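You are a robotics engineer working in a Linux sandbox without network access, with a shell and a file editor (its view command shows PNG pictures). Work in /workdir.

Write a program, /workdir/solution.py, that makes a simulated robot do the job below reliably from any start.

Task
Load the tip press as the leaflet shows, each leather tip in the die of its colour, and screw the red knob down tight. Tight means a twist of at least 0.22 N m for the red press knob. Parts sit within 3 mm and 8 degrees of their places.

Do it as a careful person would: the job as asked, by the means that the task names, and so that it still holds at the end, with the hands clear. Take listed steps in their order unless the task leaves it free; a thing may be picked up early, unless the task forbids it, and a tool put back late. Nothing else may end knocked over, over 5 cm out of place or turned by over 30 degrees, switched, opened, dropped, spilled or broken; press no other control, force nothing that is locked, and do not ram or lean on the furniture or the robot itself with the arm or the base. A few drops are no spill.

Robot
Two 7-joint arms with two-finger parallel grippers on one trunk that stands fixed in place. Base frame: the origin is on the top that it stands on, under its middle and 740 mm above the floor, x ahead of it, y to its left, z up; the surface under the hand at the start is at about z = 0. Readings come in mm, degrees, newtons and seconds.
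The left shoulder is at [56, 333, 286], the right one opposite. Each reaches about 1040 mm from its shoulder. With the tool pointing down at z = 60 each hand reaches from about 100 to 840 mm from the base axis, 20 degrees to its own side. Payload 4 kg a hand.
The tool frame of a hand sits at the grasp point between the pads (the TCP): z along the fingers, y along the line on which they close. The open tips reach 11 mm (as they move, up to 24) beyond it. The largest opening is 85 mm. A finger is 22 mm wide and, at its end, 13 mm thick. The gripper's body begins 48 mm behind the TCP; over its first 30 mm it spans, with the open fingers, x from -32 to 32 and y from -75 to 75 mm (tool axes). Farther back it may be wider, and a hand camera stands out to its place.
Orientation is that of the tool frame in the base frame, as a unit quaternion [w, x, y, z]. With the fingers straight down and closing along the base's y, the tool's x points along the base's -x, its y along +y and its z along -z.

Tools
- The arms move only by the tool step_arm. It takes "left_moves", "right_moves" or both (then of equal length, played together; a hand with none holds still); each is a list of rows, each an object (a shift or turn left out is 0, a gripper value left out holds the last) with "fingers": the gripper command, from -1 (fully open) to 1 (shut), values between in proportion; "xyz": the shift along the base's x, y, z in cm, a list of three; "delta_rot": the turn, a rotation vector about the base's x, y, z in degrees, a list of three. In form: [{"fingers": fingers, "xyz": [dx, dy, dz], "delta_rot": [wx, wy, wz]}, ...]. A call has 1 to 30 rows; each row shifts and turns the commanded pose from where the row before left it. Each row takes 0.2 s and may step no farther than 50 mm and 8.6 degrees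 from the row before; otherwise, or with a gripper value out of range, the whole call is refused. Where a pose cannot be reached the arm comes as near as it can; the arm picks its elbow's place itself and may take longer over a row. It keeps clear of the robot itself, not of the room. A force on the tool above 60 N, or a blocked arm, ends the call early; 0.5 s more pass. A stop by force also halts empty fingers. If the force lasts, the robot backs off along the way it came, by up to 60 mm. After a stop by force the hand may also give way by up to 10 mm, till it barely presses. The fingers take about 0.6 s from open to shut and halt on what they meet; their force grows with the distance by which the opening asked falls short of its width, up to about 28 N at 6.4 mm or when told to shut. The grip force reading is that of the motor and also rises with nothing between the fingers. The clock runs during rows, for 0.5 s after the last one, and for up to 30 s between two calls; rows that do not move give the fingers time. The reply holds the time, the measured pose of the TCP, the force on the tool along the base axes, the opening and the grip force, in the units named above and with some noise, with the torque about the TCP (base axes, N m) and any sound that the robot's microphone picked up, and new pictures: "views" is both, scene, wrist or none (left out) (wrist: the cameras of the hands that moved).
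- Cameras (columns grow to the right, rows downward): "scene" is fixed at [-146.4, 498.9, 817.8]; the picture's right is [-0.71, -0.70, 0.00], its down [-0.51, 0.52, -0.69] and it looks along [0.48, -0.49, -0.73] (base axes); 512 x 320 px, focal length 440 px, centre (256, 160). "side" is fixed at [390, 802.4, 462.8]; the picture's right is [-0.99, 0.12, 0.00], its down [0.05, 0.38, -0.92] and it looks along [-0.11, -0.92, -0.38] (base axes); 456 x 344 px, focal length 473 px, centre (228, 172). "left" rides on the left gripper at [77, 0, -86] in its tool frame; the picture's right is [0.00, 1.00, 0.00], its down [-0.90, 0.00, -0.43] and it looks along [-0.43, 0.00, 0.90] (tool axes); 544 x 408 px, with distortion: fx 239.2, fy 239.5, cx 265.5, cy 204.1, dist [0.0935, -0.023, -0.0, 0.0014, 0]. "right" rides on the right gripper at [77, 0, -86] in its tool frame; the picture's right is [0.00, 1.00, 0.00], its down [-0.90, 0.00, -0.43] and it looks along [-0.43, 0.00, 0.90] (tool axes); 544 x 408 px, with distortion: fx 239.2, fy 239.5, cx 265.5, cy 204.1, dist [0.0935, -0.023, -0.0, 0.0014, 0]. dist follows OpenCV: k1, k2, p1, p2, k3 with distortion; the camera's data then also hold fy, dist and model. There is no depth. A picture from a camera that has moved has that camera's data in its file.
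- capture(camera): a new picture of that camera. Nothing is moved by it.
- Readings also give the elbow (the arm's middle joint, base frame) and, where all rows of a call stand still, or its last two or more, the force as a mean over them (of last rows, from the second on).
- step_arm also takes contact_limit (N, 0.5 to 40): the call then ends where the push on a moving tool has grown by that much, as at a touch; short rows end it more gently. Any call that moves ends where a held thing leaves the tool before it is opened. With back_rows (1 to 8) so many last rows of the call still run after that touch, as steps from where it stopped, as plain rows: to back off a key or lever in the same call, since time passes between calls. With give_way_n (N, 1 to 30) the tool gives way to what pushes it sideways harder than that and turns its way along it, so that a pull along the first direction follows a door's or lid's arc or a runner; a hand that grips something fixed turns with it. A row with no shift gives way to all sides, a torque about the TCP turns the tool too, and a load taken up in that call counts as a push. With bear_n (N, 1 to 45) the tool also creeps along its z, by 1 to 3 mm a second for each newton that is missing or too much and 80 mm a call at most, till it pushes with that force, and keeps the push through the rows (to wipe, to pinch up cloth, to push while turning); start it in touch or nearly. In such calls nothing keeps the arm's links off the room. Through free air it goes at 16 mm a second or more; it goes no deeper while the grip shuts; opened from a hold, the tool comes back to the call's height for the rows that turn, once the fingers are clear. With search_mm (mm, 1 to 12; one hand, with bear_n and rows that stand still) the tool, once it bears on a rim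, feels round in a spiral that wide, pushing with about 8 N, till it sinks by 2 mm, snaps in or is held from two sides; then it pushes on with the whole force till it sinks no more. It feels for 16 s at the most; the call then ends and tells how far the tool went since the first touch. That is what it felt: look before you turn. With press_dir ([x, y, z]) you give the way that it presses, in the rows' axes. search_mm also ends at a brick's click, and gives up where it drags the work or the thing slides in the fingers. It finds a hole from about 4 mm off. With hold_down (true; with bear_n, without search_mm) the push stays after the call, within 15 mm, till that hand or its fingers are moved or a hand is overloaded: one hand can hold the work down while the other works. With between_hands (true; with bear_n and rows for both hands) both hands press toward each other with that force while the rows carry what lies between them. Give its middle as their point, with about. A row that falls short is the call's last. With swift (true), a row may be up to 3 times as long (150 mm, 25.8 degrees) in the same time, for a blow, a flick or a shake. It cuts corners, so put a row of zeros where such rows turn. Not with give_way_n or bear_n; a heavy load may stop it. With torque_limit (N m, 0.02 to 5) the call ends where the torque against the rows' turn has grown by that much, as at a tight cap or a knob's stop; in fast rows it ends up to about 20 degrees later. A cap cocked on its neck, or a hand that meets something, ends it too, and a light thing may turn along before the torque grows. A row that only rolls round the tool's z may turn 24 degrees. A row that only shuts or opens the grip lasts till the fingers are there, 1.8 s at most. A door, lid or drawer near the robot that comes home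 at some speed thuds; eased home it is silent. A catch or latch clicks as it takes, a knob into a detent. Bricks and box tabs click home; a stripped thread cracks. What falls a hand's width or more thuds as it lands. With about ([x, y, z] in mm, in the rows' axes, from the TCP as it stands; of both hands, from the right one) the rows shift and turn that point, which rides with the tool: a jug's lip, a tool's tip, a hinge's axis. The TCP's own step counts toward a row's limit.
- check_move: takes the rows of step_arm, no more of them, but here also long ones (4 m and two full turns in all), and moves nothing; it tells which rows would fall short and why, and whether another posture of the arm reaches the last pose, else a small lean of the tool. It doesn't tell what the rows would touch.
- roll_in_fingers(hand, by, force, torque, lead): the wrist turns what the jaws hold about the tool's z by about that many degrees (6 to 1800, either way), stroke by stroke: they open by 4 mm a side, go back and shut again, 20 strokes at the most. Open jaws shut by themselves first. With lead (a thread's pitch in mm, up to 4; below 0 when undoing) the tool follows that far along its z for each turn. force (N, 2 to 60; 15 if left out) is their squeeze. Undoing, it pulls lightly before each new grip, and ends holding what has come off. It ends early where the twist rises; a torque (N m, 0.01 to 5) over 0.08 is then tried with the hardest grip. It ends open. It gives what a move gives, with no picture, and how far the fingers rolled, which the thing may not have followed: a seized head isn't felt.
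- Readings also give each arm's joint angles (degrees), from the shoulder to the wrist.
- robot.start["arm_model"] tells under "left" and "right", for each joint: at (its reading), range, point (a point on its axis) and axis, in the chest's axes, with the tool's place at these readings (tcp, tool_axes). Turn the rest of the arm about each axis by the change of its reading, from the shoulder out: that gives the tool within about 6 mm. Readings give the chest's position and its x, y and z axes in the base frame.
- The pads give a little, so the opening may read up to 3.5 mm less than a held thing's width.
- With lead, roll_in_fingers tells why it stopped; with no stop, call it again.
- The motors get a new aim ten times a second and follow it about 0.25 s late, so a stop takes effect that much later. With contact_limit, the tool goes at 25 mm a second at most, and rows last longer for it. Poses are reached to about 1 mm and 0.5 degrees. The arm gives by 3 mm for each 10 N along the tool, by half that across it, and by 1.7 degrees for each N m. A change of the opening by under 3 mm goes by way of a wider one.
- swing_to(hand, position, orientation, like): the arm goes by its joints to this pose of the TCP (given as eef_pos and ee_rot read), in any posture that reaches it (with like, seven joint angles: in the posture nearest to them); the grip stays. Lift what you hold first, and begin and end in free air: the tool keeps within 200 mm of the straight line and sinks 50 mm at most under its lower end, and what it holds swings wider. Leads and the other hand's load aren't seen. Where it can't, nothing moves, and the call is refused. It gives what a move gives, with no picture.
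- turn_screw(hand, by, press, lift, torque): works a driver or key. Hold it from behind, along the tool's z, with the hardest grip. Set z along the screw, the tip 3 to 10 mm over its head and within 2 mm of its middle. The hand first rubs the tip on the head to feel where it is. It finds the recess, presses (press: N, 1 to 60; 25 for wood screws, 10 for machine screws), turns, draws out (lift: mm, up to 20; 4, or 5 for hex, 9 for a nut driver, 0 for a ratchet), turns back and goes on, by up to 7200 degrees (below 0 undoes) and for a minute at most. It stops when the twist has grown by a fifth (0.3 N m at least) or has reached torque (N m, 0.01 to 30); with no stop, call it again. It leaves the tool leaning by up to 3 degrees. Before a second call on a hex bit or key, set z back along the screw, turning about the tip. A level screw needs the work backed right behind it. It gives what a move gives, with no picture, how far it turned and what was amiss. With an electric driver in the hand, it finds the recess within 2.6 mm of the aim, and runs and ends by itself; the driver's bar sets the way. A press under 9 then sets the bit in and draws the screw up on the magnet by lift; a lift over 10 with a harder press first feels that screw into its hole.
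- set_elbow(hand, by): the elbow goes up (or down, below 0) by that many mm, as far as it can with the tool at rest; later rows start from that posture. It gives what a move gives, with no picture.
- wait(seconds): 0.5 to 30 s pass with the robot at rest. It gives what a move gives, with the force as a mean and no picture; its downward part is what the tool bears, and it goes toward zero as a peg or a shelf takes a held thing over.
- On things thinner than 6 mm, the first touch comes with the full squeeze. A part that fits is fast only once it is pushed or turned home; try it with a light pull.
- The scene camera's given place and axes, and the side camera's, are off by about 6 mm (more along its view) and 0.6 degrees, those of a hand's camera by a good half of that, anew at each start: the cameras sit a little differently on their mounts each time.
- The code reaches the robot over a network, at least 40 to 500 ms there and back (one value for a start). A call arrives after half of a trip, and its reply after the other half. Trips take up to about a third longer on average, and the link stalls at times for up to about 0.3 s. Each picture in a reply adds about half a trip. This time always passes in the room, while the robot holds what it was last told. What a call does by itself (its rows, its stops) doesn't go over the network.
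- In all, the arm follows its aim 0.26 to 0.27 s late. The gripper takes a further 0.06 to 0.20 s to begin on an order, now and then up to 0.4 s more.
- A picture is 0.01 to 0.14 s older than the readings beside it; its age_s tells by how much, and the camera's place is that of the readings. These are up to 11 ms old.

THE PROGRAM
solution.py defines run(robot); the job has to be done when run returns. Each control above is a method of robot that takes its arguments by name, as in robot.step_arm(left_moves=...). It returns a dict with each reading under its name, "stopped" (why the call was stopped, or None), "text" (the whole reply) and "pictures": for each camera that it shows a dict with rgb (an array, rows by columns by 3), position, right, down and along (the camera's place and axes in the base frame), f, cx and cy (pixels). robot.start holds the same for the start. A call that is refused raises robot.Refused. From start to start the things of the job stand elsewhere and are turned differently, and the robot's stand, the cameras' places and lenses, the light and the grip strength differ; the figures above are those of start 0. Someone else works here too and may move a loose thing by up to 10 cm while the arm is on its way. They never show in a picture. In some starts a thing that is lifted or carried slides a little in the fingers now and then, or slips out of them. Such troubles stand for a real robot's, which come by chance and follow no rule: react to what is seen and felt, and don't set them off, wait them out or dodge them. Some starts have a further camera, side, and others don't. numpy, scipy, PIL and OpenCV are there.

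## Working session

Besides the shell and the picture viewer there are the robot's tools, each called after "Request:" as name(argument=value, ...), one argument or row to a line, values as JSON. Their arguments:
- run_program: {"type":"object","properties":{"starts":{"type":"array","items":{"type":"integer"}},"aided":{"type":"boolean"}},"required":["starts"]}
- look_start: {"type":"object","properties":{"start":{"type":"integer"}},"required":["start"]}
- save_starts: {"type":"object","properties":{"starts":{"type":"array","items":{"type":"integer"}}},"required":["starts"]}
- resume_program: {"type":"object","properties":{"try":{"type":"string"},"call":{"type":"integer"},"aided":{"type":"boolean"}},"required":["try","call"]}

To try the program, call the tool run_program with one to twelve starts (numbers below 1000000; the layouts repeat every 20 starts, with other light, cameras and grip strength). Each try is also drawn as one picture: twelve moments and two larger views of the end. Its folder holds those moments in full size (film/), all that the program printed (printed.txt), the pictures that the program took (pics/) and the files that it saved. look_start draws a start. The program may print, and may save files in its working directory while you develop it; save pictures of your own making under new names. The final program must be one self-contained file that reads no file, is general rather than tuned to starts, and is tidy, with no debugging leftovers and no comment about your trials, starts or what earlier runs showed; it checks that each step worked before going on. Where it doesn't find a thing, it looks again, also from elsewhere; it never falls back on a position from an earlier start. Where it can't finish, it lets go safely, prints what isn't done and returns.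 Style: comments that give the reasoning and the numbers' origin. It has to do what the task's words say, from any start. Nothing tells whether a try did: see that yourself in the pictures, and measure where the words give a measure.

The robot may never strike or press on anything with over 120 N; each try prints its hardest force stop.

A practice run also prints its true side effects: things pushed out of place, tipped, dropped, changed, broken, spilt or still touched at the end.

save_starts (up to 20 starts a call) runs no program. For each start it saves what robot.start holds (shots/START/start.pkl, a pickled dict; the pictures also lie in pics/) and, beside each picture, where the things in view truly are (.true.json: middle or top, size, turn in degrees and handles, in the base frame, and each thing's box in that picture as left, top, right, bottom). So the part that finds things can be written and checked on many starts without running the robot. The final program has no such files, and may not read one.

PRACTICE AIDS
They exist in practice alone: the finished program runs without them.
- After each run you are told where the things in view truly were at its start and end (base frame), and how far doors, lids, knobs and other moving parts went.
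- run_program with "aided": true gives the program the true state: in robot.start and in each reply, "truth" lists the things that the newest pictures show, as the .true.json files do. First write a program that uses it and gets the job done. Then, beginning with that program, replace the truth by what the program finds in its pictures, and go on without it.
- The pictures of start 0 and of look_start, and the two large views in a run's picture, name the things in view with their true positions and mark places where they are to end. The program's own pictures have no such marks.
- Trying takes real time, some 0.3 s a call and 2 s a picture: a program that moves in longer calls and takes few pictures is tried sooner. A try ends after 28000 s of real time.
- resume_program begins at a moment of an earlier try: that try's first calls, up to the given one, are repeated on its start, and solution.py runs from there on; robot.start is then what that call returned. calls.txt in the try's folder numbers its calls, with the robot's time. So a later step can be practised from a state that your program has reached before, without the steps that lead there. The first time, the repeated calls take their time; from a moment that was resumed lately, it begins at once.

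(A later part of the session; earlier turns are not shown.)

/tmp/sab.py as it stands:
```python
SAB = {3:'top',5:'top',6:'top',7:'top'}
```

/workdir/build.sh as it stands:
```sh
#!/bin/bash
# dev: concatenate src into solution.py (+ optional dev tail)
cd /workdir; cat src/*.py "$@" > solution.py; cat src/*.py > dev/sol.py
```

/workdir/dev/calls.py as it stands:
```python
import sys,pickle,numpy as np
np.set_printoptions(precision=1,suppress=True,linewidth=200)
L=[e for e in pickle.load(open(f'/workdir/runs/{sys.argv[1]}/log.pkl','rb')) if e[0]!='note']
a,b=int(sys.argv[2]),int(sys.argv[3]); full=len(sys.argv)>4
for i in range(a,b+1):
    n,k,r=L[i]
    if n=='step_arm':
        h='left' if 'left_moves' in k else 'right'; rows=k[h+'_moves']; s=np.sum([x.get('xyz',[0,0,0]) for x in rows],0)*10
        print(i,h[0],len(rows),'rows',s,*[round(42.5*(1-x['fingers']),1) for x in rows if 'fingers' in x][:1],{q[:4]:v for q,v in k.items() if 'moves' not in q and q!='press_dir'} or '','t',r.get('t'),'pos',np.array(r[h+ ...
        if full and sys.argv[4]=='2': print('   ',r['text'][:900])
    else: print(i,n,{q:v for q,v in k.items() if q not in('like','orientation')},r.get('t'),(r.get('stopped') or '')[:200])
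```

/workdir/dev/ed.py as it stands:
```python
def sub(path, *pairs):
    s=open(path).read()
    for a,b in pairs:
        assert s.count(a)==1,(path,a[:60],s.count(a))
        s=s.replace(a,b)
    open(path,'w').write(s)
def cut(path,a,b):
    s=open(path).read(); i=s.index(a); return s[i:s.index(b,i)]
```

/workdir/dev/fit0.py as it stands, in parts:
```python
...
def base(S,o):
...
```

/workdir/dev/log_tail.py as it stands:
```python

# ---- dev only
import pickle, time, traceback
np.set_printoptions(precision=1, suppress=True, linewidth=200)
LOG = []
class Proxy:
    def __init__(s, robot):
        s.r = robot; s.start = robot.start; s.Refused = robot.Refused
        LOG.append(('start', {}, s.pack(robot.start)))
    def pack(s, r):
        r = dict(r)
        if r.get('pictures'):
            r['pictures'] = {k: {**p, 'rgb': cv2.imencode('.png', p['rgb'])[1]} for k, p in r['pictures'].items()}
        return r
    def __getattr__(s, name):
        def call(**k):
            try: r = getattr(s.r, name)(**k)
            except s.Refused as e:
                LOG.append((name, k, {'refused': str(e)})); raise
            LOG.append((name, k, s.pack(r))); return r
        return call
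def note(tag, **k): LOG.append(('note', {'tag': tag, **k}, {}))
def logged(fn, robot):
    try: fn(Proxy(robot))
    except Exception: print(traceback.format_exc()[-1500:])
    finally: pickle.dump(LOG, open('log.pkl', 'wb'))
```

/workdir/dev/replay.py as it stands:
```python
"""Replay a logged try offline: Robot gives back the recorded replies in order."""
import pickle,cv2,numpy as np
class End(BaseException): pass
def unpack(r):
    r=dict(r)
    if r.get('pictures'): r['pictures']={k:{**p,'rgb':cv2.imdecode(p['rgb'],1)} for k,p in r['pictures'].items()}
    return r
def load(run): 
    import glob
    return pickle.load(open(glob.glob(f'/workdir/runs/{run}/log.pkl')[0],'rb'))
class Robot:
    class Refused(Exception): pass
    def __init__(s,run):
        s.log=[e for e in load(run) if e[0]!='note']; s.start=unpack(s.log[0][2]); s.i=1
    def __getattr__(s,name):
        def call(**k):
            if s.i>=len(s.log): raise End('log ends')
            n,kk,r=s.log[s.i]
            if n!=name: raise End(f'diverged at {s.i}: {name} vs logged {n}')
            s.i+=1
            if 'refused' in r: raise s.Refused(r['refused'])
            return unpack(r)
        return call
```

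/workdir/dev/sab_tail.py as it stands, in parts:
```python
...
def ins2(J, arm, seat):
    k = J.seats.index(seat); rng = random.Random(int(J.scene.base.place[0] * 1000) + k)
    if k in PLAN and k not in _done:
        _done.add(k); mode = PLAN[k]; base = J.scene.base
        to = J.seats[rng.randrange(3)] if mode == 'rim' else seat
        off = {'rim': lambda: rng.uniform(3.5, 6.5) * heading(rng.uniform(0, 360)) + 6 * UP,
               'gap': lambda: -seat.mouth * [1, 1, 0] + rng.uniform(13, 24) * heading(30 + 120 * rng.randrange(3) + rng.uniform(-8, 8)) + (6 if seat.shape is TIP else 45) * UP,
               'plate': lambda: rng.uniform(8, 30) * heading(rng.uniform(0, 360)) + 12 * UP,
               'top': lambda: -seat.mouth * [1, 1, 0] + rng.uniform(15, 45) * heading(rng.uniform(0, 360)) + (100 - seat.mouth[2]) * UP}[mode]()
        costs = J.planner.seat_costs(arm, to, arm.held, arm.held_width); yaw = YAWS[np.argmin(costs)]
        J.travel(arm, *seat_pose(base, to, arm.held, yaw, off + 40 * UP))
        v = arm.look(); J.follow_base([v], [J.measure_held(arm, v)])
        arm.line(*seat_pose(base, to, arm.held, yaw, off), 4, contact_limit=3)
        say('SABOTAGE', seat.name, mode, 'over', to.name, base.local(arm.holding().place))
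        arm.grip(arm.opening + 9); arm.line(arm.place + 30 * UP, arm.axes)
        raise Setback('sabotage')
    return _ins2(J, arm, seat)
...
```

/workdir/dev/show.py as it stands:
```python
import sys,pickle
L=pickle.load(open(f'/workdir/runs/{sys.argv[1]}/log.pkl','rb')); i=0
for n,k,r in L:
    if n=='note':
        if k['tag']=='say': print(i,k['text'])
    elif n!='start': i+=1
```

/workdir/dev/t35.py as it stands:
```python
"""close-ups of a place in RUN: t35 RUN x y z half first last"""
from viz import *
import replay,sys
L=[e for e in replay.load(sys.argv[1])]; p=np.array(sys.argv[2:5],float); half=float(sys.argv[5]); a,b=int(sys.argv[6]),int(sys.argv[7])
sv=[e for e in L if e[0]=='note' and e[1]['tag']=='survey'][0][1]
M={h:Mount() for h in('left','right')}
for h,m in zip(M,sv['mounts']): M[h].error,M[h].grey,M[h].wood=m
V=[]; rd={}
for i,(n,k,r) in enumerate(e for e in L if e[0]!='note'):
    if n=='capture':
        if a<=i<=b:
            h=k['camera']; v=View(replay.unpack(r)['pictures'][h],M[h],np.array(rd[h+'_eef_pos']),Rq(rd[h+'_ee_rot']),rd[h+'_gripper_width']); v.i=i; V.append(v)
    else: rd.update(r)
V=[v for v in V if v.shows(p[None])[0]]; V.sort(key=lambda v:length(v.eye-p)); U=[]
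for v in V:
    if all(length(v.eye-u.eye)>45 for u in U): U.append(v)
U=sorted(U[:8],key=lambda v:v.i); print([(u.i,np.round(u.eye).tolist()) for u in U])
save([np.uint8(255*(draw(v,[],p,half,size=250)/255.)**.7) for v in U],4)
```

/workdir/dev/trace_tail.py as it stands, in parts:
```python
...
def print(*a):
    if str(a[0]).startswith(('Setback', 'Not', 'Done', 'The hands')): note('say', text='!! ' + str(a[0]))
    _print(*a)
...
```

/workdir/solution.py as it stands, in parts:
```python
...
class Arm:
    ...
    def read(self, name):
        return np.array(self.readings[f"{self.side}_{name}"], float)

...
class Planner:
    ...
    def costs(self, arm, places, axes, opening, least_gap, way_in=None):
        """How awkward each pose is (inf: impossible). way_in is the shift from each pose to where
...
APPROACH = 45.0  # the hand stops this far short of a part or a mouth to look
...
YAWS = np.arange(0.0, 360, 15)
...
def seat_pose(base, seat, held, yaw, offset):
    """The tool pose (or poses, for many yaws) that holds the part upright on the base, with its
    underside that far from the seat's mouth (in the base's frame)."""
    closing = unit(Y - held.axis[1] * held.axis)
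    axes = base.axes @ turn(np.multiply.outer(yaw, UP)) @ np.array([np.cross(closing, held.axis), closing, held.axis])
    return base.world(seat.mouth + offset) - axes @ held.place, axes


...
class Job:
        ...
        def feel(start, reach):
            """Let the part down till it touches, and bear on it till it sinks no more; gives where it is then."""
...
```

View /workdir/runs/032_start181/film.png

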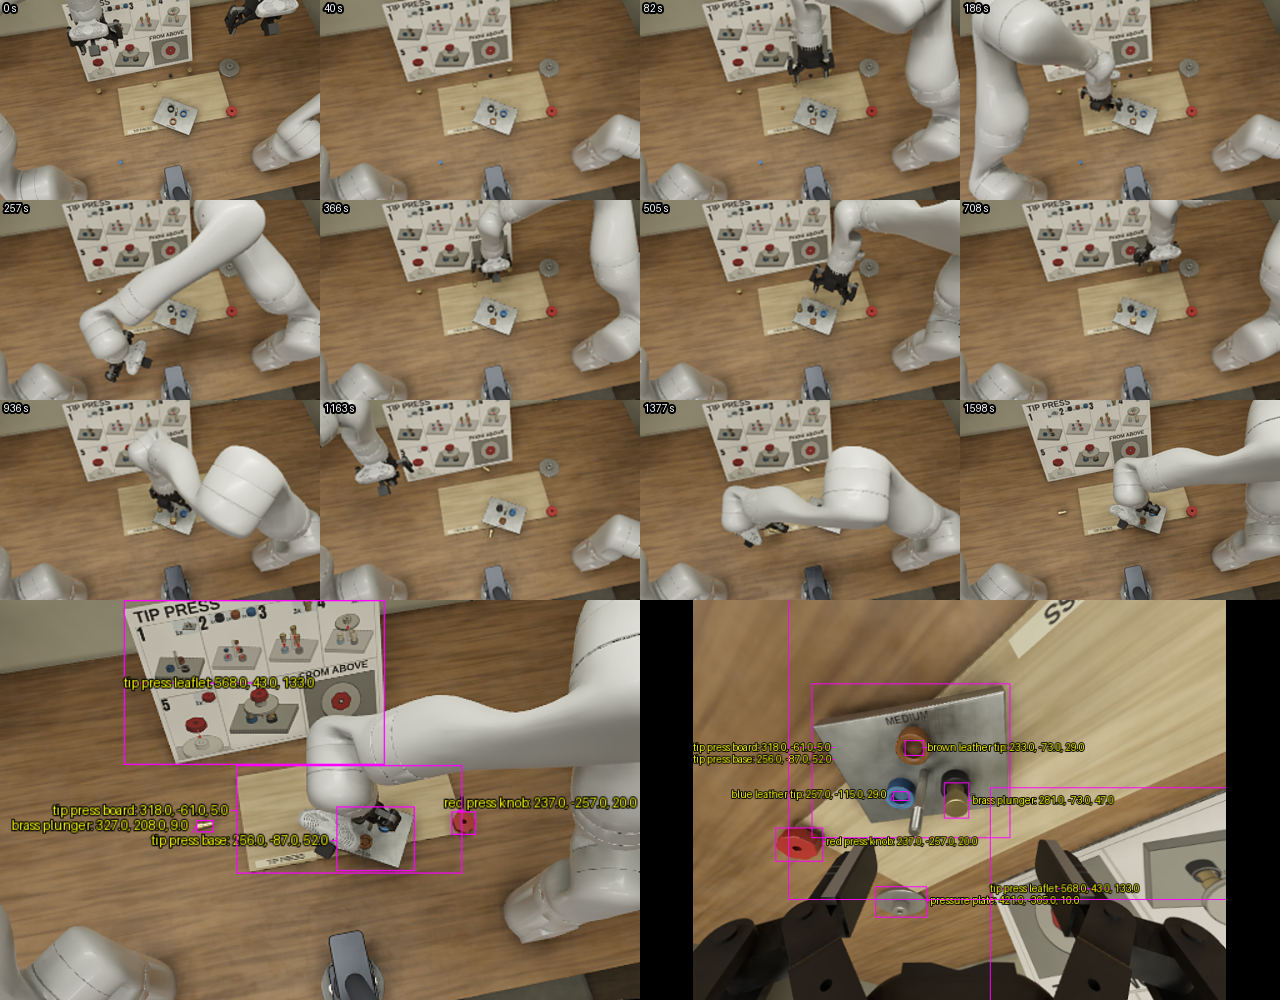

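```bash
cd /workdir/dev && python3 calls.py 031_start181 578 586 | cut -c1-150; sed -n '584p' ../runs/031_start181/calls.txt; head -3 ../runs/032_start181/calls.txt; sed -n '583,586p' ../runs/032_start181/calls.txt; python3 - <<'E'
import replay,cv2,numpy as np
L=replay.load('032_start181'); s=replay.unpack(L[0][2]); print(s['t'],s['right_eef_pos'],s['left_eef_pos'],list((s.get('pictures') or {})))
for t in s.get('truth',[])[:12]: print({k:t[k] for k in list(t)[:2]})
E
```

```text
578 check_move {'right_moves': [{'xyz': [0.0, 0.0, 0.0], 'delta_rot': [0.0, 0.0, 0.0]}, {'xyz': [0.0, 0.0, 0.0], 'delta_rot': [0.0, 0.0, 0.0]}, {'xyz'
579 r 11 rows [72.1 57.6  6. ]  t 1157.0 pos [245.1 -57.4 214.2] F [ 0.2 -0.1  0.1] w 85.0 J [ 37  11 -22 114   4  56 140] 
580 capture {'camera': 'right'} None 
581 check_move {'right_moves': [{'xyz': [0.0, 0.0, 0.0], 'delta_rot': [0.0, 0.0, 0.0]}, {'xyz': [0.0, 0.0, 0.0], 'delta_rot': [0.0, 0.0, 0.0]}, {'xyz'
582 r 30 rows [119.9  45.8  -3.9]  t 1164.0 pos [362.7 -11.8 209. ] F [-0.3 -0.5 -0.2] w 85.0 J [ 52  32  16  84 -13  79   0] 
583 r 7 rows [ 9.4  1.9 -2. ]  t 1166.0 pos [372.5  -9.3 208.3] F [ 0.4 -0.1 -0.5] w 85.0 J [ 54  34  20  81 -16  82 -11] 
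584 capture {'camera': 'right'} None 
585 check_move {'right_moves': [{'xyz': [0.0, 0.0, 0.0], 'delta_rot': [0.0, 0.0, 0.0]}, {'xyz': [0.0, 0.0, 0.0], 'delta_rot': [0.0, 0.0, 0.0]}, {'xyz'
586 r 30 rows [-182.7  -58.7  -22.4]  t 1173.7 pos [190.6 -67.9 186.6] F [ 0.2 -0.3 -0.6] w 85.0 J [ 45   9 -20 122   3  50 120] 
584 1166.0 s capture
1 1.3 s step_arm
2 2.6 s step_arm
3 5.8 s step_arm
583 1137.3 s step_arm
584 1137.3 s capture
585 1138.6 s step_arm
586 1139.3 s step_arm
1137.3 [271.0, 370.4, 283.9] [380.0, 559.7, 339.8] ['right']
{'name': 'tip press base', 'centre': [256.0, -87.0, 52.0]}
{'name': 'blue leather tip', 'centre': [257.0, -115.0, 29.0]}
{'name': 'brass plunger', 'centre': [460.0, -60.0, 9.0]}
{'name': 'brown leather tip', 'centre': [233.0, -73.0, 29.0]}
{'name': 'brass plunger', 'centre': [312.0, 521.0, -726.0]}
{'name': 'black leather tip', 'centre': [281.0, -73.0, 29.0]}
{'name': 'brass plunger', 'centre': [201.0, -24.0, 9.0]}
{'name': 'pressure plate', 'centre': [421.0, -305.0, 10.0]}
{'name': 'red press knob', 'centre': [237.0, -257.0, 20.0]}
{'name': 'cue butt leaflet', 'centre': [598.0, 853.0, 513.0]}
```

```bash
cd /workdir && PYTHONPATH=dev python3 - <<'E'
from ed import *
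sub('dev/sab_tail.py',("; yaw = YAWS[np.argmin(costs)]\n","""
        if mode == 'gap': costs = np.minimum(J.planner.costs(arm, *seat_pose(base, to, arm.held, YAWS, off), arm.held_width + 9, -3.0, APPROACH * base.axis), 50) + np.minimum(costs, 50) / 100
        yaw = YAWS[np.argmin(costs)]
"""))
E
echo "SAB = {0:'gap',1:'gap',4:'gap',5:'gap',7:'plate'}" > /tmp/sab.py && ./build.sh dev/log_tail.py dev/trace_tail.py /tmp/sab.py dev/sab_tail.py; python3 -c "import ast;ast.parse(open('solution.py').read())"
```

```text
(no output)
```

Request:
run_program(
  starts=[201,203,209,213],
  aided=true,
)

```text
start 201: the program ran to its end; ended at 4966 s after 2176 calls; force stops 0; side effects: none; picture: runs/033_start201/film.png
truly, at the start (base frame, mm): tip press base middle [260.0, -54.0, 52.0], turned 57.0 degrees; blue leather tip middle [135.0, 166.0, 4.0], turned -154.0 degrees; brass plunger middle [397.0, -2.0, 23.0], turned 118.0 degrees; brown leather tip middle [315.0, 59.0, 13.0], turned 14.0 degrees; brass plunger middle [432.0, -147.0, 14.0], turned 178.0 degrees; black leather tip middle [431.0, -71.0, 4.0], turned -135.0 degrees; brass plunger middle [410.0, 209.0, 14.0], turned -124.0 degrees; pressure plate middle [421.0, -306.0, 10.0], turned 42.0 degrees; red press knob middle [237.0, -256.0, 20.0], turned -143.0 degrees; tip press leaflet middle [568.0, 43.0, 133.0], turned -88.0 degrees; tip press board middle [318.0, -60.0, 5.0], turned -90.0 degrees
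truly, at the end (base frame, mm): tip press base middle [259.0, -58.0, 52.0], turned 57.0 degrees; blue leather tip middle [259.0, -86.0, 29.0], turned -58.0 degrees; brass plunger middle [259.0, -86.0, 47.0], turned 153.0 degrees; brown leather tip middle [236.0, -43.0, 29.0], turned -3.0 degrees; brass plunger middle [284.0, -46.0, 47.0], turned -176.0 degrees; black leather tip middle [284.0, -46.0, 29.0], turned 89.0 degrees; brass plunger middle [236.0, -42.0, 47.0], turned 98.0 degrees; pressure plate middle [259.0, -59.0, 71.0], turned 85.0 degrees; red press knob middle [260.0, -58.0, 91.0], turned 86.0 degrees
SABOTAGE brown tip gap over brown tip [-19.5  11.   33.5]
Setback: sabotage.
Setback: no hand can grip the brown tip at [240. -65.  28.].
raked brown tip [-20.4  10.5  20.2]
SABOTAGE blue tip gap over blue tip [-16.6   8.4  34.9]
Setback: sabotage.
clear_mouth brown tip False
clear_mouth blue tip False
clear_mouth black tip False
Setback: no blue tip can be found that a hand could take.
Setback: no hand can grip the blue tip at [244. -62.  28.].
raked blue tip [-14.8   9.5  20.1]
clear_mouth brown tip False
clear_mouth blue tip False
clear_mouth black tip False
Setback: no blue tip can be found that a hand could take.
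Setback: no hand can grip the blue tip at [244. -62.  27.].
raked blue tip [-17.    8.9  20. ]
SABOTAGE plunger gap over plunger [-10.8   8.9  74.3]
Setback: sabotage.
SABOTAGE plunger gap over plunger [  1.5 -18.5  73.2]
Setback: sabotage.
SABOTAGE knob plate over knob [13.7 10.4 96.6]
Setback: sabotage.
Setback: the knob is not in its seat.
Setback: no knob can be found that a hand could take.
Setback: the knob is no longer where it was.
Setback: no knob can be found that a hand could take.
Setback: no knob can be found that a hand could take.
The hands could not be cleared: the left hand did not get to [380. 560. 340.]: stopped in row 26 (left hand): the arm was blocked (hand on something outside); the commanded pose is now the measured one.
Not done: knob still to be put in, and the knob is not tight.

start 203: the program ran to its end; ended at 2995 s after 1313 calls; force stops 0; side effects: none; picture: runs/033_start203/film.png
truly, at the start (base frame, mm): tip press base middle [263.0, -10.0, 52.0], turned -90.0 degrees; blue leather tip middle [300.0, 224.0, 4.0], turned 133.0 degrees; brass plunger middle [351.0, -69.0, 23.0], turned 119.0 degrees; brown leather tip middle [204.0, -245.0, 4.0], turned 125.0 degrees; brass plunger middle [127.0, 70.0, 14.0], turned 174.0 degrees; black leather tip middle [300.0, 99.0, 13.0], turned 47.0 degrees; brass plunger middle [397.0, 194.0, 14.0], turned 175.0 degrees; pressure plate middle [103.0, -61.0, 10.0], turned -3.0 degrees; red press knob middle [180.0, 123.0, 20.0], turned 55.0 degrees; tip press leaflet middle [520.0, -58.0, 133.0], turned -82.0 degrees; tip press board middle [268.0, -10.0, 5.0], turned -90.0 degrees
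truly, at the end (base frame, mm): tip press base middle [263.0, -10.0, 52.0], turned -90.0 degrees; brass plunger middle [249.0, 15.0, 47.0], turned 44.0 degrees; brown leather tip middle [291.0, -10.0, 29.0], turned 54.0 degrees; brass plunger middle [249.0, -35.0, 47.0], turned -119.0 degrees; black leather tip middle [249.0, -34.0, 29.0], turned -47.0 degrees; brass plunger middle [291.0, -11.0, 47.0], turned 130.0 degrees; pressure plate middle [262.0, -10.0, 71.0], turned -33.0 degrees; red press knob middle [263.0, -10.0, 91.0], turned -109.0 degrees
SABOTAGE brown tip gap over brown tip [ -1.3 -20.6  34.8]
Setback: sabotage.
Setback: no hand can grip the brown tip at [241.  -9.  28.].
raked brown tip [ -1.2 -21.6  20.2]
set aside brown tip [ 300.  -149.8   12.3] lean 0.0 tilt 0
set aside brown tip [ 300.7 -149.7   12.6] lean 0.0 tilt 0
set aside brown tip [ 300.  -149.7   12.4] lean 0.0 tilt 1
set aside brown tip [ 299.8 -149.8   12.6] lean 0.0 tilt 0
set aside brown tip [ 299.7 -149.    12.6] lean 0.0 tilt 0
set aside brown tip [ 299.6 -149.4   12.6] lean 0.0 tilt 0
set aside brown tip [ 300.3 -149.9   13. ] lean 0.0 tilt 0
set aside brown tip [ 300.3 -150.    12.6] lean 0.0 tilt 0
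set aside brown tip [ 300.5 -150.8   12.7] lean 0.0 tilt 0
set aside brown tip [ 299.9 -148.5   12.8] lean 0.0 tilt 0
set aside brown tip [ 299.9 -149.8   13. ] lean 0.0 tilt 0
set aside brown tip [ 300.6 -149.1   12.6] lean 0.0 tilt 0
set aside brown tip [ 299.5 -150.9   12.5] lean 0.0 tilt 0
set aside brown tip [ 300.4 -149.8   12.8] lean 0.0 tilt 1
set aside brown tip [ 299.7 -149.8   12.8] lean 0.0 tilt 0
SABOTAGE blue tip gap over blue tip [-19.1   9.2  34.8]
Setback: sabotage.
Setback: no hand can grip the blue tip at [271.   8.  28.].
raked blue tip [-19.9   6.8  20.2]
SABOTAGE plunger gap over plunger [  1.4 -14.4  73.5]
Setback: sabotage.
SABOTAGE plunger gap over plunger [14.4  6.4 73.9]
Setback: sabotage.
SABOTAGE knob plate over knob [ 20.4 -16.1  97.8]
Setback: sabotage.
Setback: the knob does not go in.
set aside knob [359.4 270.1   8.6] lean 0 tilt 1
Done: the press is loaded and its knob is tight.

start 209: the program ran to its end; ended at 2356 s after 956 calls; force stops 0; side effects: none; picture: runs/033_start209/film.png
truly, at the start (base frame, mm): tip press base middle [311.0, -41.0, 52.0], turned -90.0 degrees; blue leather tip middle [276.0, 67.0, 13.0], turned 38.0 degrees; brass plunger middle [407.0, 155.0, 23.0], turned -19.0 degrees; brown leather tip middle [334.0, 215.0, 4.0], turned -116.0 degrees; brass plunger middle [443.0, 108.0, 14.0], turned 59.0 degrees; black leather tip middle [394.0, -125.0, 13.0], turned 177.0 degrees; brass plunger middle [436.0, -66.0, 14.0], turned -109.0 degrees; pressure plate middle [320.0, -191.0, 19.0], turned -170.0 degrees; red press knob middle [133.0, 20.0, 11.0], turned -3.0 degrees; tip press leaflet middle [590.0, 28.0, 133.0], turned -94.0 degrees; tip press board middle [316.0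, -41.0, 5.0], turned -90.0 degrees
truly, at the end (base frame, mm): tip press base middle [310.0, -41.0, 52.0], turned -90.0 degrees; blue leather tip middle [297.0, -17.0, 29.0], turned -44.0 degrees; brass plunger middle [338.0, -42.0, 47.0], turned -34.0 degrees; brown leather tip middle [338.0, -41.0, 29.0], turned -138.0 degrees; brass plunger middle [296.0, -16.0, 47.0], turned -119.0 degrees; black leather tip middle [297.0, -65.0, 29.0], turned 139.0 degrees; brass plunger middle [296.0, -65.0, 47.0], turned -55.0 degrees; pressure plate middle [311.0, -41.0, 71.0], turned -126.0 degrees; red press knob middle [310.0, -41.0, 91.0], turned -117.0 degrees
SABOTAGE brown tip gap over brown tip [-17.7  11.3  34.9]
Setback: sabotage.
Setback: no hand can grip the brown tip at [321. -23.  28.].
raked brown tip [-18.5  10.9  20. ]
SABOTAGE blue tip gap over blue tip [  0.3 -20.7  34. ]
Setback: sabotage.
Setback: no hand can grip the blue tip at [290. -42.  28.].
raked blue tip [  0.6 -20.3  20.1]
SABOTAGE plunger gap over plunger [18.3  7.7 72.1]
Setback: sabotage.
set aside plunger [ 420.7 -299.1    9.6] lean 0.0 tilt 90
set aside plunger [ 420.6 -299.    13.2] lean -45.0 tilt 0
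SABOTAGE plunger gap over plunger [19.1 14.5 74.9]
Setback: sabotage.
SABOTAGE knob plate over knob [-4.2 11.5 97.6]
Setback: sabotage.
set aside knob [361.5 209.3  20.1] lean 45.0 tilt 105
Done: the press is loaded and its knob is tight.

start 213: the program ran to its end; ended at 3879 s after 1616 calls; force stops 0; side effects: none; picture: runs/033_start213/film.png
truly, at the start (base frame, mm): tip press base middle [364.0, 1.0, 52.0], turned 170.0 degrees; blue leather tip middle [336.0, 235.0, 4.0], turned 86.0 degrees; brass plunger middle [146.0, 51.0, 14.0], turned 13.0 degrees; brown leather tip middle [162.0, 209.0, 4.0], turned 81.0 degrees; brass plunger middle [251.0, 270.0, 14.0], turned 131.0 degrees; black leather tip middle [213.0, 75.0, 4.0], turned 155.0 degrees; brass plunger middle [263.0, -71.0, 23.0], turned 148.0 degrees; pressure plate middle [140.0, -78.0, 10.0], turned -123.0 degrees; red press knob middle [115.0, -186.0, 11.0], turned 149.0 degrees; tip press leaflet middle [599.0, 50.0, 133.0], turned -91.0 degrees; tip press board middle [335.0, -16.0, 5.0], turned -86.0 degrees
truly, at the end (base frame, mm): tip press base middle [363.0, -5.0, 52.0], turned 171.0 degrees; brass plunger middle [362.0, -150.0, 23.0], turned 93.0 degrees; brown leather tip middle [358.0, -32.0, 29.0], turned -17.0 degrees; brass plunger middle [181.0, 60.0, 14.0], turned 57.0 degrees; black leather tip middle [342.0, 14.0, 29.0], turned -35.0 degrees; brass plunger middle [355.0, -34.0, 47.0], turned -25.0 degrees; pressure plate middle [140.0, -78.0, 10.0], turned -123.0 degrees; red press knob middle [115.0, -186.0, 11.0], turned 149.0 degrees; cue butt leaflet middle [599.0, 903.0, 513.0], turned -90.0 degrees
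] lean 45.0 tilt 15
Setback: the left hand was stopped: stopped in row 9 (left hand): the force on the tool changed by as much as was asked; the commanded pose now lies on the row's line, as far along as the tool got.
set aside plunger [180.4  59.3  14. ] lean 0 tilt 0
Setback: the right hand was stopped: stopped in row 8 (right hand): the force on the tool changed by as much as was asked; the commanded pose now lies on the row's line, as far along as the tool got.
set aside plunger [180.4  60.3  13.9] lean 0 tilt 0
Setback: the left hand was stopped: stopped in row 8 (left hand): the force on the tool changed by as much as was asked; the commanded pose now lies on the row's line, as far along as the tool got.
set aside plunger [180.5  59.7  13.9] lean 0 tilt 0
Setback: the right hand was stopped: stopped in row 9 (right hand): the force on the tool changed by as much as was asked; the commanded pose now lies on the row's line, as far along as the tool got.
set aside plunger [180.1  60.2  14. ] lean 0 tilt 0
Setback: the right hand was stopped: stopped in row 8 (right hand): the force on the tool changed by as much as was asked; the commanded pose now lies on the row's line, as far along as the tool got.
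set aside plunger [180.   59.7  14.3] lean 0 tilt 0
Setback: the left hand was stopped: stopped in row 8 (left hand): the force on the tool changed by as much as was asked; the commanded pose now lies on the row's line, as far along as the tool got.
set aside plunger [179.8  59.5  13.9] lean 0 tilt 0
Setback: the left hand was stopped: stopped in row 8 (left hand): the force on the tool changed by as much as was asked; the commanded pose now lies on the row's line, as far along as the tool got.
set aside plunger [180.3  60.3  13.6] lean 0 tilt 0
Setback: the left hand was stopped: stopped in row 8 (left hand): the force on the tool changed by as much as was asked; the commanded pose now lies on the row's line, as far along as the tool got.
set aside plunger [179.1  60.5  14. ] lean 0 tilt 0
set aside plunger [180.   60.1  14. ] lean 0.0 tilt 0
set aside plunger [179.9  59.7  14. ] lean 0.0 tilt 0
set aside plunger [179.8  60.1  13.8] lean 0.0 tilt 0
set aside plunger [179.7  60.   13.7] lean 0.0 tilt 0
set aside plunger [179.9  60.9  13.6] lean 0.0 tilt 0
set aside plunger [179.5  59.8  14.1] lean 0.0 tilt 0
set aside plunger [179.9  59.6  13.9] lean 0.0 tilt 0
Not done: plunger, plunger, plunger, plate, knob still to be put in, and the knob is not tight.
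```

```bash
cd /workdir/dev; f() { python3 show.py $1 | cut -c1-135 | grep -v "base shift\|held shift"; }; f 033_start201 | tail -22; echo; f 033_start203 | sed -n 3,14p;  f 033_start203 | sed -n 52,62p; f 033_start203 | tail -32 | cut -c1-100; echo; f 033_start213 | grep -v feel | head -60
```

```text
1403   feel (tool xy) [ 0.3 -0.1 -3.6] F [0.5 0.5 3.3] 
1409   feel (tool xy) [ 0.8  0.5 -3.8] F [0.5 0.5 3.6] 
1417   feel (tool xy) [-0.9  0.6 -3.4] F [0.5 0.9 3.6] 
1425   feel (tool xy) [ 0.4  1.2 -3.5] F [0.6 0.6 3.6] 
1433   feel (tool xy) [ 1.   1.5 -3.8] F [0.6 0.7 3.6] 
1441   feel (tool xy) [ 1.   0.3 -4. ] F [0.7 0.1 3.7] 
1447   feel (tool xy) [ 2.1  0.1 -5.2] F [ 1.6 -1.1  2.8] 
1455   feel (tool xy) [  1.5  -0.5 -10.9] F [ 1.5 -1.8  1.7] 
1456   feel (tool xy) [  1.3  -0.5 -11.3] F [ 1.8 -1.7  3.5] 
1465 seated knob False t 3155.6
1465 !! Setback: the knob is not in its seat.
1506 seated knob False t 3264.3
1671 !! Setback: no knob can be found that a hand could take.
1709 seated knob False t 3782.5
1740 located knob [269.2 -62.   85.5] tilt 90 0.45
1744 !! Setback: the knob is no longer where it was.
1792 seated knob False t 4017.7
1967 !! Setback: no knob can be found that a hand could take.
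2006 seated knob False t 4539.7
2173 !! Setback: no knob can be found that a hand could take.
2176 !! The hands could not be cleared: the left hand did not get to [380. 560. 340.]: stopped in row 26 (left hand): the arm was block
2176 !! Not done: knob still to be put in, and the knob is not tight.

100 picked left held [ 0.4  0.  27.4] lam 0 w 14.0 sup 0.86
104 SABOTAGE brown tip gap over brown tip [ -1.3 -20.6  34.8]
106 !! Setback: sabotage.
125 located brown tip [241.4  -8.7  28.2] tilt 0 0.83
125 !! Setback: no hand can grip the brown tip at [241.  -9.  28.].
132 located brown tip [241.1  -8.8  28.3] tilt 0 0.82
142 raked brown tip [ -1.2 -21.6  20.2]
156 located brown tip [216.4  -7.5  28.1] tilt 0 0.77
166 picked right held [ 0.2  0.  28.1] lam 0 w 14.0 sup 0.77
174 set aside brown tip [ 300.  -149.8   12.3] lean 0.0 tilt 0
181 located brown tip [ 300.1 -149.5   12.7] tilt 0 0.83
191 picked right held [ 0.5  0.  27.9] lam 0 w 13.8 sup 0.87
504 located brown tip [ 299.  -150.    12.7] tilt 0 0.84
515 picked right held [-0.3  0.  28.1] lam 0 w 13.9 sup 0.87
522 set aside brown tip [ 299.7 -149.8   12.8] lean 0.0 tilt 0
535 located brown tip [ 298.9 -150.4   12.7] tilt 0 0.84
546 picked right held [-0.4  0.  27.8] lam 0 w 13.5 sup 0.88
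556   feel (tool xy) [ 8.3 -0.5  1.9] F [-0.5  0.9  4.3] 
563   feel (tool xy) [ 0.5 -0.4 -0.2] F [-0.6  1.3  3.9] 
571 seated brown tip True t 1247.7
581 located blue tip [301.4 222.9   3.9] tilt 0 0.76
599 picked right held [ 0.3  0.  28.2] lam 0 w 13.6 sup 0.85
603 SABOTAGE blue tip gap over blue tip [-19.1   9.2  34.8]
1043   feel (tool xy) [ 1.4 -0.2 -0.8] F [0.8 0.9 2.6] 
1050   feel (tool xy) [  9.3   0.4 -30.7] F [-0.4  0.5  2.6] 
1059 seated plate True t 2326.5
1071 located knob [181.  122.8  19.4] tilt 0 0.63
1085 picked right held [ 0.   0.  31.9] lam 0 w 38.3 sup 0.63
1089 SABOTAGE knob plate over knob [ 20.4 -16.1  97.8]
1091 !! Setback: sabotage.
1100 seated plate True t 2417.0
1106 seated knob False t 2426.5
1124 located knob [250.5 -31.4  75.8] tilt 21 0.54
1137 picked left held [-0.2  0.  37.4] lam 0 w 41.3 sup 0.44
1149   feel (tool xy) [ 8.7 -3.8 -3.9] F [-0.2  0.3  3.6] 
1153   feel (tool xy) [ 0.6 -0.5 -3.1] F [-0.4 -0.   3.5] 
1158   feel (tool xy) [ 0.  -0.6 -3. ] F [-0.5 -0.1  3.1] 
1166   feel (tool xy) [-0.5  1.7 -2.5] F [-0.5  0.4  3.4] 
1171   feel (tool xy) [-0.3  1.1 -2.8] F [-0.2  0.2  3.7] 
1179   feel (tool xy) [-1.1  1.8 -2.7] F [-0.4 -0.4  3.5] 
1187   feel (tool xy) [-0.1  2.3 -2.3] F [-0.6  0.3  3.7] 
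1195   feel (tool xy) [-0.7  1.5 -2.7] F [-0.5  0.2  3.7] 
1202   feel (tool xy) [-0.7  1.8 -2.8] F [-0.4  0.4  3.5] 
1210   feel (tool xy) [ 0.2  1.6 -2.8] F [-0.2 -0.5  3.5] 
1218   feel (tool xy) [-0.2  1.7 -2.7] F [-0.9  0.2  3.9] 
1219 !! Setback: the knob does not go in.
1228 set aside knob [359.4 270.1   8.6] lean 0 tilt 1
1235 located knob [355.2 265.3  10.3] tilt 0 0.64
1245 picked left held [ 0.   0.  30.9] lam 0 w 39.9 sup 0.63
1258   feel (tool xy) [ 3.4 -7.   1. ] F [0.  0.8 4. ] 
1265   feel (tool xy) [ 0.5 -1.1 -4.7] F [ 1.7 -2.7  3.9] 
1276 seated knob True t 2727.7
1282 knob rise 7.1 0.77
1309 knob rise 0.7 0.77
1313 !! Done: the press is loaded and its knob is tight.

72 survey base [364.1   0.3  51.1] 0.71 ['plate', 'knob', 'blue tip', 'plunger', 'plunger', 'black tip', 'brown tip', 'plunger']
78 located brown tip [161.6 208.2   4. ] tilt 0 0.82
93 picked right held [ 0.1  0.  27.7] lam 0 w 13.6 sup 0.7
97 SABOTAGE brown tip gap over brown tip [-12.3   6.2  35. ]
99 !! Setback: sabotage.
117 located brown tip [374.9  -8.5  28.4] tilt 0 0.8
117 !! Setback: no hand can grip the brown tip at [375.  -8.  28.].
124 located brown tip [374.8  -8.5  28.4] tilt 0 0.82
135 raked brown tip [-13.2   7.1  20.1]
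202 clear_mouth brown tip False
224 clear_mouth blue tip False
249 clear_mouth black tip False
253 seated brown tip False t 572.6
448 !! Setback: no brown tip can be found that a hand could take.
461 located brown tip [377.4 -10.9  27.7] tilt 0 0.76
461 !! Setback: no hand can grip the brown tip at [377. -11.  28.].
468 located brown tip [377.8 -10.6  27.7] tilt 0 0.75
483 raked brown tip [-15.6   8.5  20.1]
496 located brown tip [400.3 -29.8  27.6] tilt 0 0.74
507 picked right held [ 0.1  0.  28.3] lam 0 w 13.5 sup 0.84
538 seated brown tip True t 1287.0
548 located blue tip [334.6 233.8   3.9] tilt 0 0.78
559 picked left held [-0.2  0.  28. ] lam 0 w 13.8 sup 0.86
563 SABOTAGE blue tip gap over blue tip [16.2  8.6 34.4]
565 !! Setback: sabotage.
582 located blue tip [341.3  -4.   27.4] tilt 0 0.84
582 !! Setback: no hand can grip the blue tip at [341.  -4.  27.].
588 located blue tip [341.   -4.4  27.5] tilt 0 0.77
603 raked blue tip [23.1  8.7 20. ]
617 located blue tip [318.3 -11.4  27.5] tilt 0 0.82
628 picked right held [ 7.   0.  27.7] lam 0 w 13.4 sup 0.88
654 seated blue tip True t 1585.5
660 located black tip [212.1  74.4   4. ] tilt 0 0.78
674 picked right held [ 0.5  0.  28.2] lam 0 w 14.2 sup 0.79
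701 seated black tip True t 1687.4
713 located plunger [263.  -71.4  23. ] tilt 0 0.76
726 picked right held [-0.3  0.  40.7] lam 0 w 18.9 sup 0.77
756 seated plunger True t 1781.8
762 located plunger [146.3  51.3  13.9] tilt 0 0.52
772 picked right held [ 0.   0.  40.8] lam 0 w 18.7 sup 0.53
776 SABOTAGE plunger gap over plunger [  1.2 -13.8  73. ]
778 !! Setback: sabotage.
790 seated plunger True t 1849.5
797 seated plunger False t 1863.6
803 seated plunger False t 1873.5
815 located plunger [380.9  35.2  32.5] tilt 82 0.71
831 picked right held [-15.9   0.   39.7] lam 45 w 18.6 sup 0.82
840 set aside plunger [180.3  60.6  13.1] lean 45.0 tilt 0
851 located plunger [250.4 269.1  13.9] tilt 0 0.59
866 picked right held [ 0.6  0.  40.5] lam 0 w 18.6 sup 0.53
894 seated plunger True t 2067.8
900 located plunger [182.1  59.   13.9] tilt 0 0.62
911 picked right held [-0.5  0.  40.5] lam 0 w 18.9 sup 0.58
915 SABOTAGE plunger gap over plunger [-14.7   7.3  74.4]
917 !! Setback: sabotage.
929 seated plunger True t 2138.2
936 seated plunger True t 2152.3
942 seated plunger False t 2162.0
955 located plunger [376.6  -7.9  37.8] tilt 0 0.67
955 !! Setback: no hand can grip the plunger at [377.  -8.  38.].
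```

```bash
cd /workdir/dev && f() { python3 show.py $1 | cut -c1-115 | grep -v "base shift\|held shift"; }; f 033_start213 | grep -v feel | sed -n 61,78p; f 033_start201 | tail -34 | head -12; python3 calls.py 033_start201 2172 2176 | cut -c1-220;  python3 t35.py 033_start201 260 -58 92 50 1440 1510 && cp ../pics/a.png ../pics/b.png; python3 t35.py 033_start213 368 -15 40 50 940 1060; python3 -c "
import cv2,numpy as np
cv2.imwrite('../pics/a.png',np.vstack([cv2.imread('../pics/b.png'),cv2.imread('../pics/a.png')]))"
```

```text
961 located plunger [376.8  -8.5  37.8] tilt 0 0.76
977 raked plunger [-13.2   7.   30.1]
993 located plunger [386.2 -10.8  32.6] tilt 82 0.61
1010 !! Setback: the right hand was stopped: stopped in row 6 (right hand): the held thing left the tool; the comma
1022 seated plunger False t 2428.7
1022 !! Setback: the plunger is not in its seat.
1028 seated plunger False t 2438.9
1028 !! Setback: the plunger is not in its seat.
1042 seated plunger False t 2471.1
1062 located plunger [377.4 -29.2  32.7] tilt 82 0.84
1062 !! Setback: no hand can grip the plunger at [377. -29.  33.].
1073 located plunger [378.9 -29.5  32.7] tilt 82 0.69
1083 raked plunger [-20.   22.3  24.9]
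1096 located plunger [386.9 -43.1  32.7] tilt 82 0.71
1102 !! Setback: the right hand was stopped: stopped in row 7 (right hand): the force on the tool changed by as muc
1113 located plunger [386.  -43.1  32.7] tilt 82 0.71
1122 picked left held [-11.1   0.   37.1] lam 45 w 18.7 sup 0.76
1130 set aside plunger [ 360.4 -150.3   22.3] lean 45.0 tilt 0
1265   feel (tool xy) [ -0.1  -0.1 -31.4] F [0.6 0.8 1.1] 
1266   feel (tool xy) [ -0.1  -0.1 -31.4] F [0.4 0.1 3.2] 
1275 seated plate True t 2783.4
1281 located knob [ 236.4 -259.6   19.4] tilt 0 0.74
1291 picked right held [ 4.8  0.  31.4] lam 15 w 39.3 sup 0.74
1295 SABOTAGE knob plate over knob [13.7 10.4 96.6]
1297 !! Setback: sabotage.
1306 seated plate True t 2841.3
1312 seated knob False t 2850.7
1367 located knob [210.9  31.1  10.5] tilt 0 0.46
1386 picked left held [-0.5  0.  37.2] lam 0 w 39.3 sup 0.42
1398   feel (tool xy) [-3.6  5.7 -1.9] F [1.4 0.1 3.5] 
2172 l 30 rows [-89.1  96.2  -6.6]  t 4958.2 pos [443.9 532.1 148.3] F [-0.2  0.  -0.1] w 85.0 J [-27  29  17 103 -28  56 -61] 
2173 capture {'camera': 'left'} None 
2174 l 5 rows [ 0.  0. 30.] {'cont': 15} t 4960.4 pos [443.1 531.6 178. ] F [0.3 0.  0.1] w 85.0 J [-26  26  18 101 -26  60 -63] 
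2175 check_move {'left_moves': [{'xyz': [0.0, 0.0, 0.0], 'delta_rot': [0.0, 0.0, 0.0]}, {'xyz': [0.0, 0.0, 0.0], 'delta_rot': [0.0, 0.0, 0.0]}, {'xyz': [-0.1629942056527284, -0.010224172719881608, 0.8466187880626478], 'd
2176 l 30 rows [-44.8  18.8 125.6]  t 4966.2 pos [387.7 549.8 206.3] F [-1.   1.7 -1. ] w 85.0 J [-50  27  -4  95 -16  72  58]  the arm was blocked (hand on 
[(1462, [138.0, -58.0, 344.0]), (1465, [335.0, -183.0, 271.0]), (1468, [147.0, -98.0, 326.0]), (1472, [449.0, -53.0, 296.0]), (1479, [283.0, 44.0, 318.0]), (1482, [232.0, 57.0, 324.0]), (1494, [279.0, -43.0, 311.0]), (1497, [224.0, -56.0, 318.0])]
[(961, [515.0, -57.0, 203.0]), (971, [313.0, -26.0, 211.0]), (987, [525.0, -7.0, 204.0]), (993, [461.0, -139.0, 199.0]), (1001, [379.0, 32.0, 187.0]), (1025, [459.0, 132.0, 222.0]), (1028, [312.0, 133.0, 225.0]), (1050, [338.0, -186.0, 190.0])]
```

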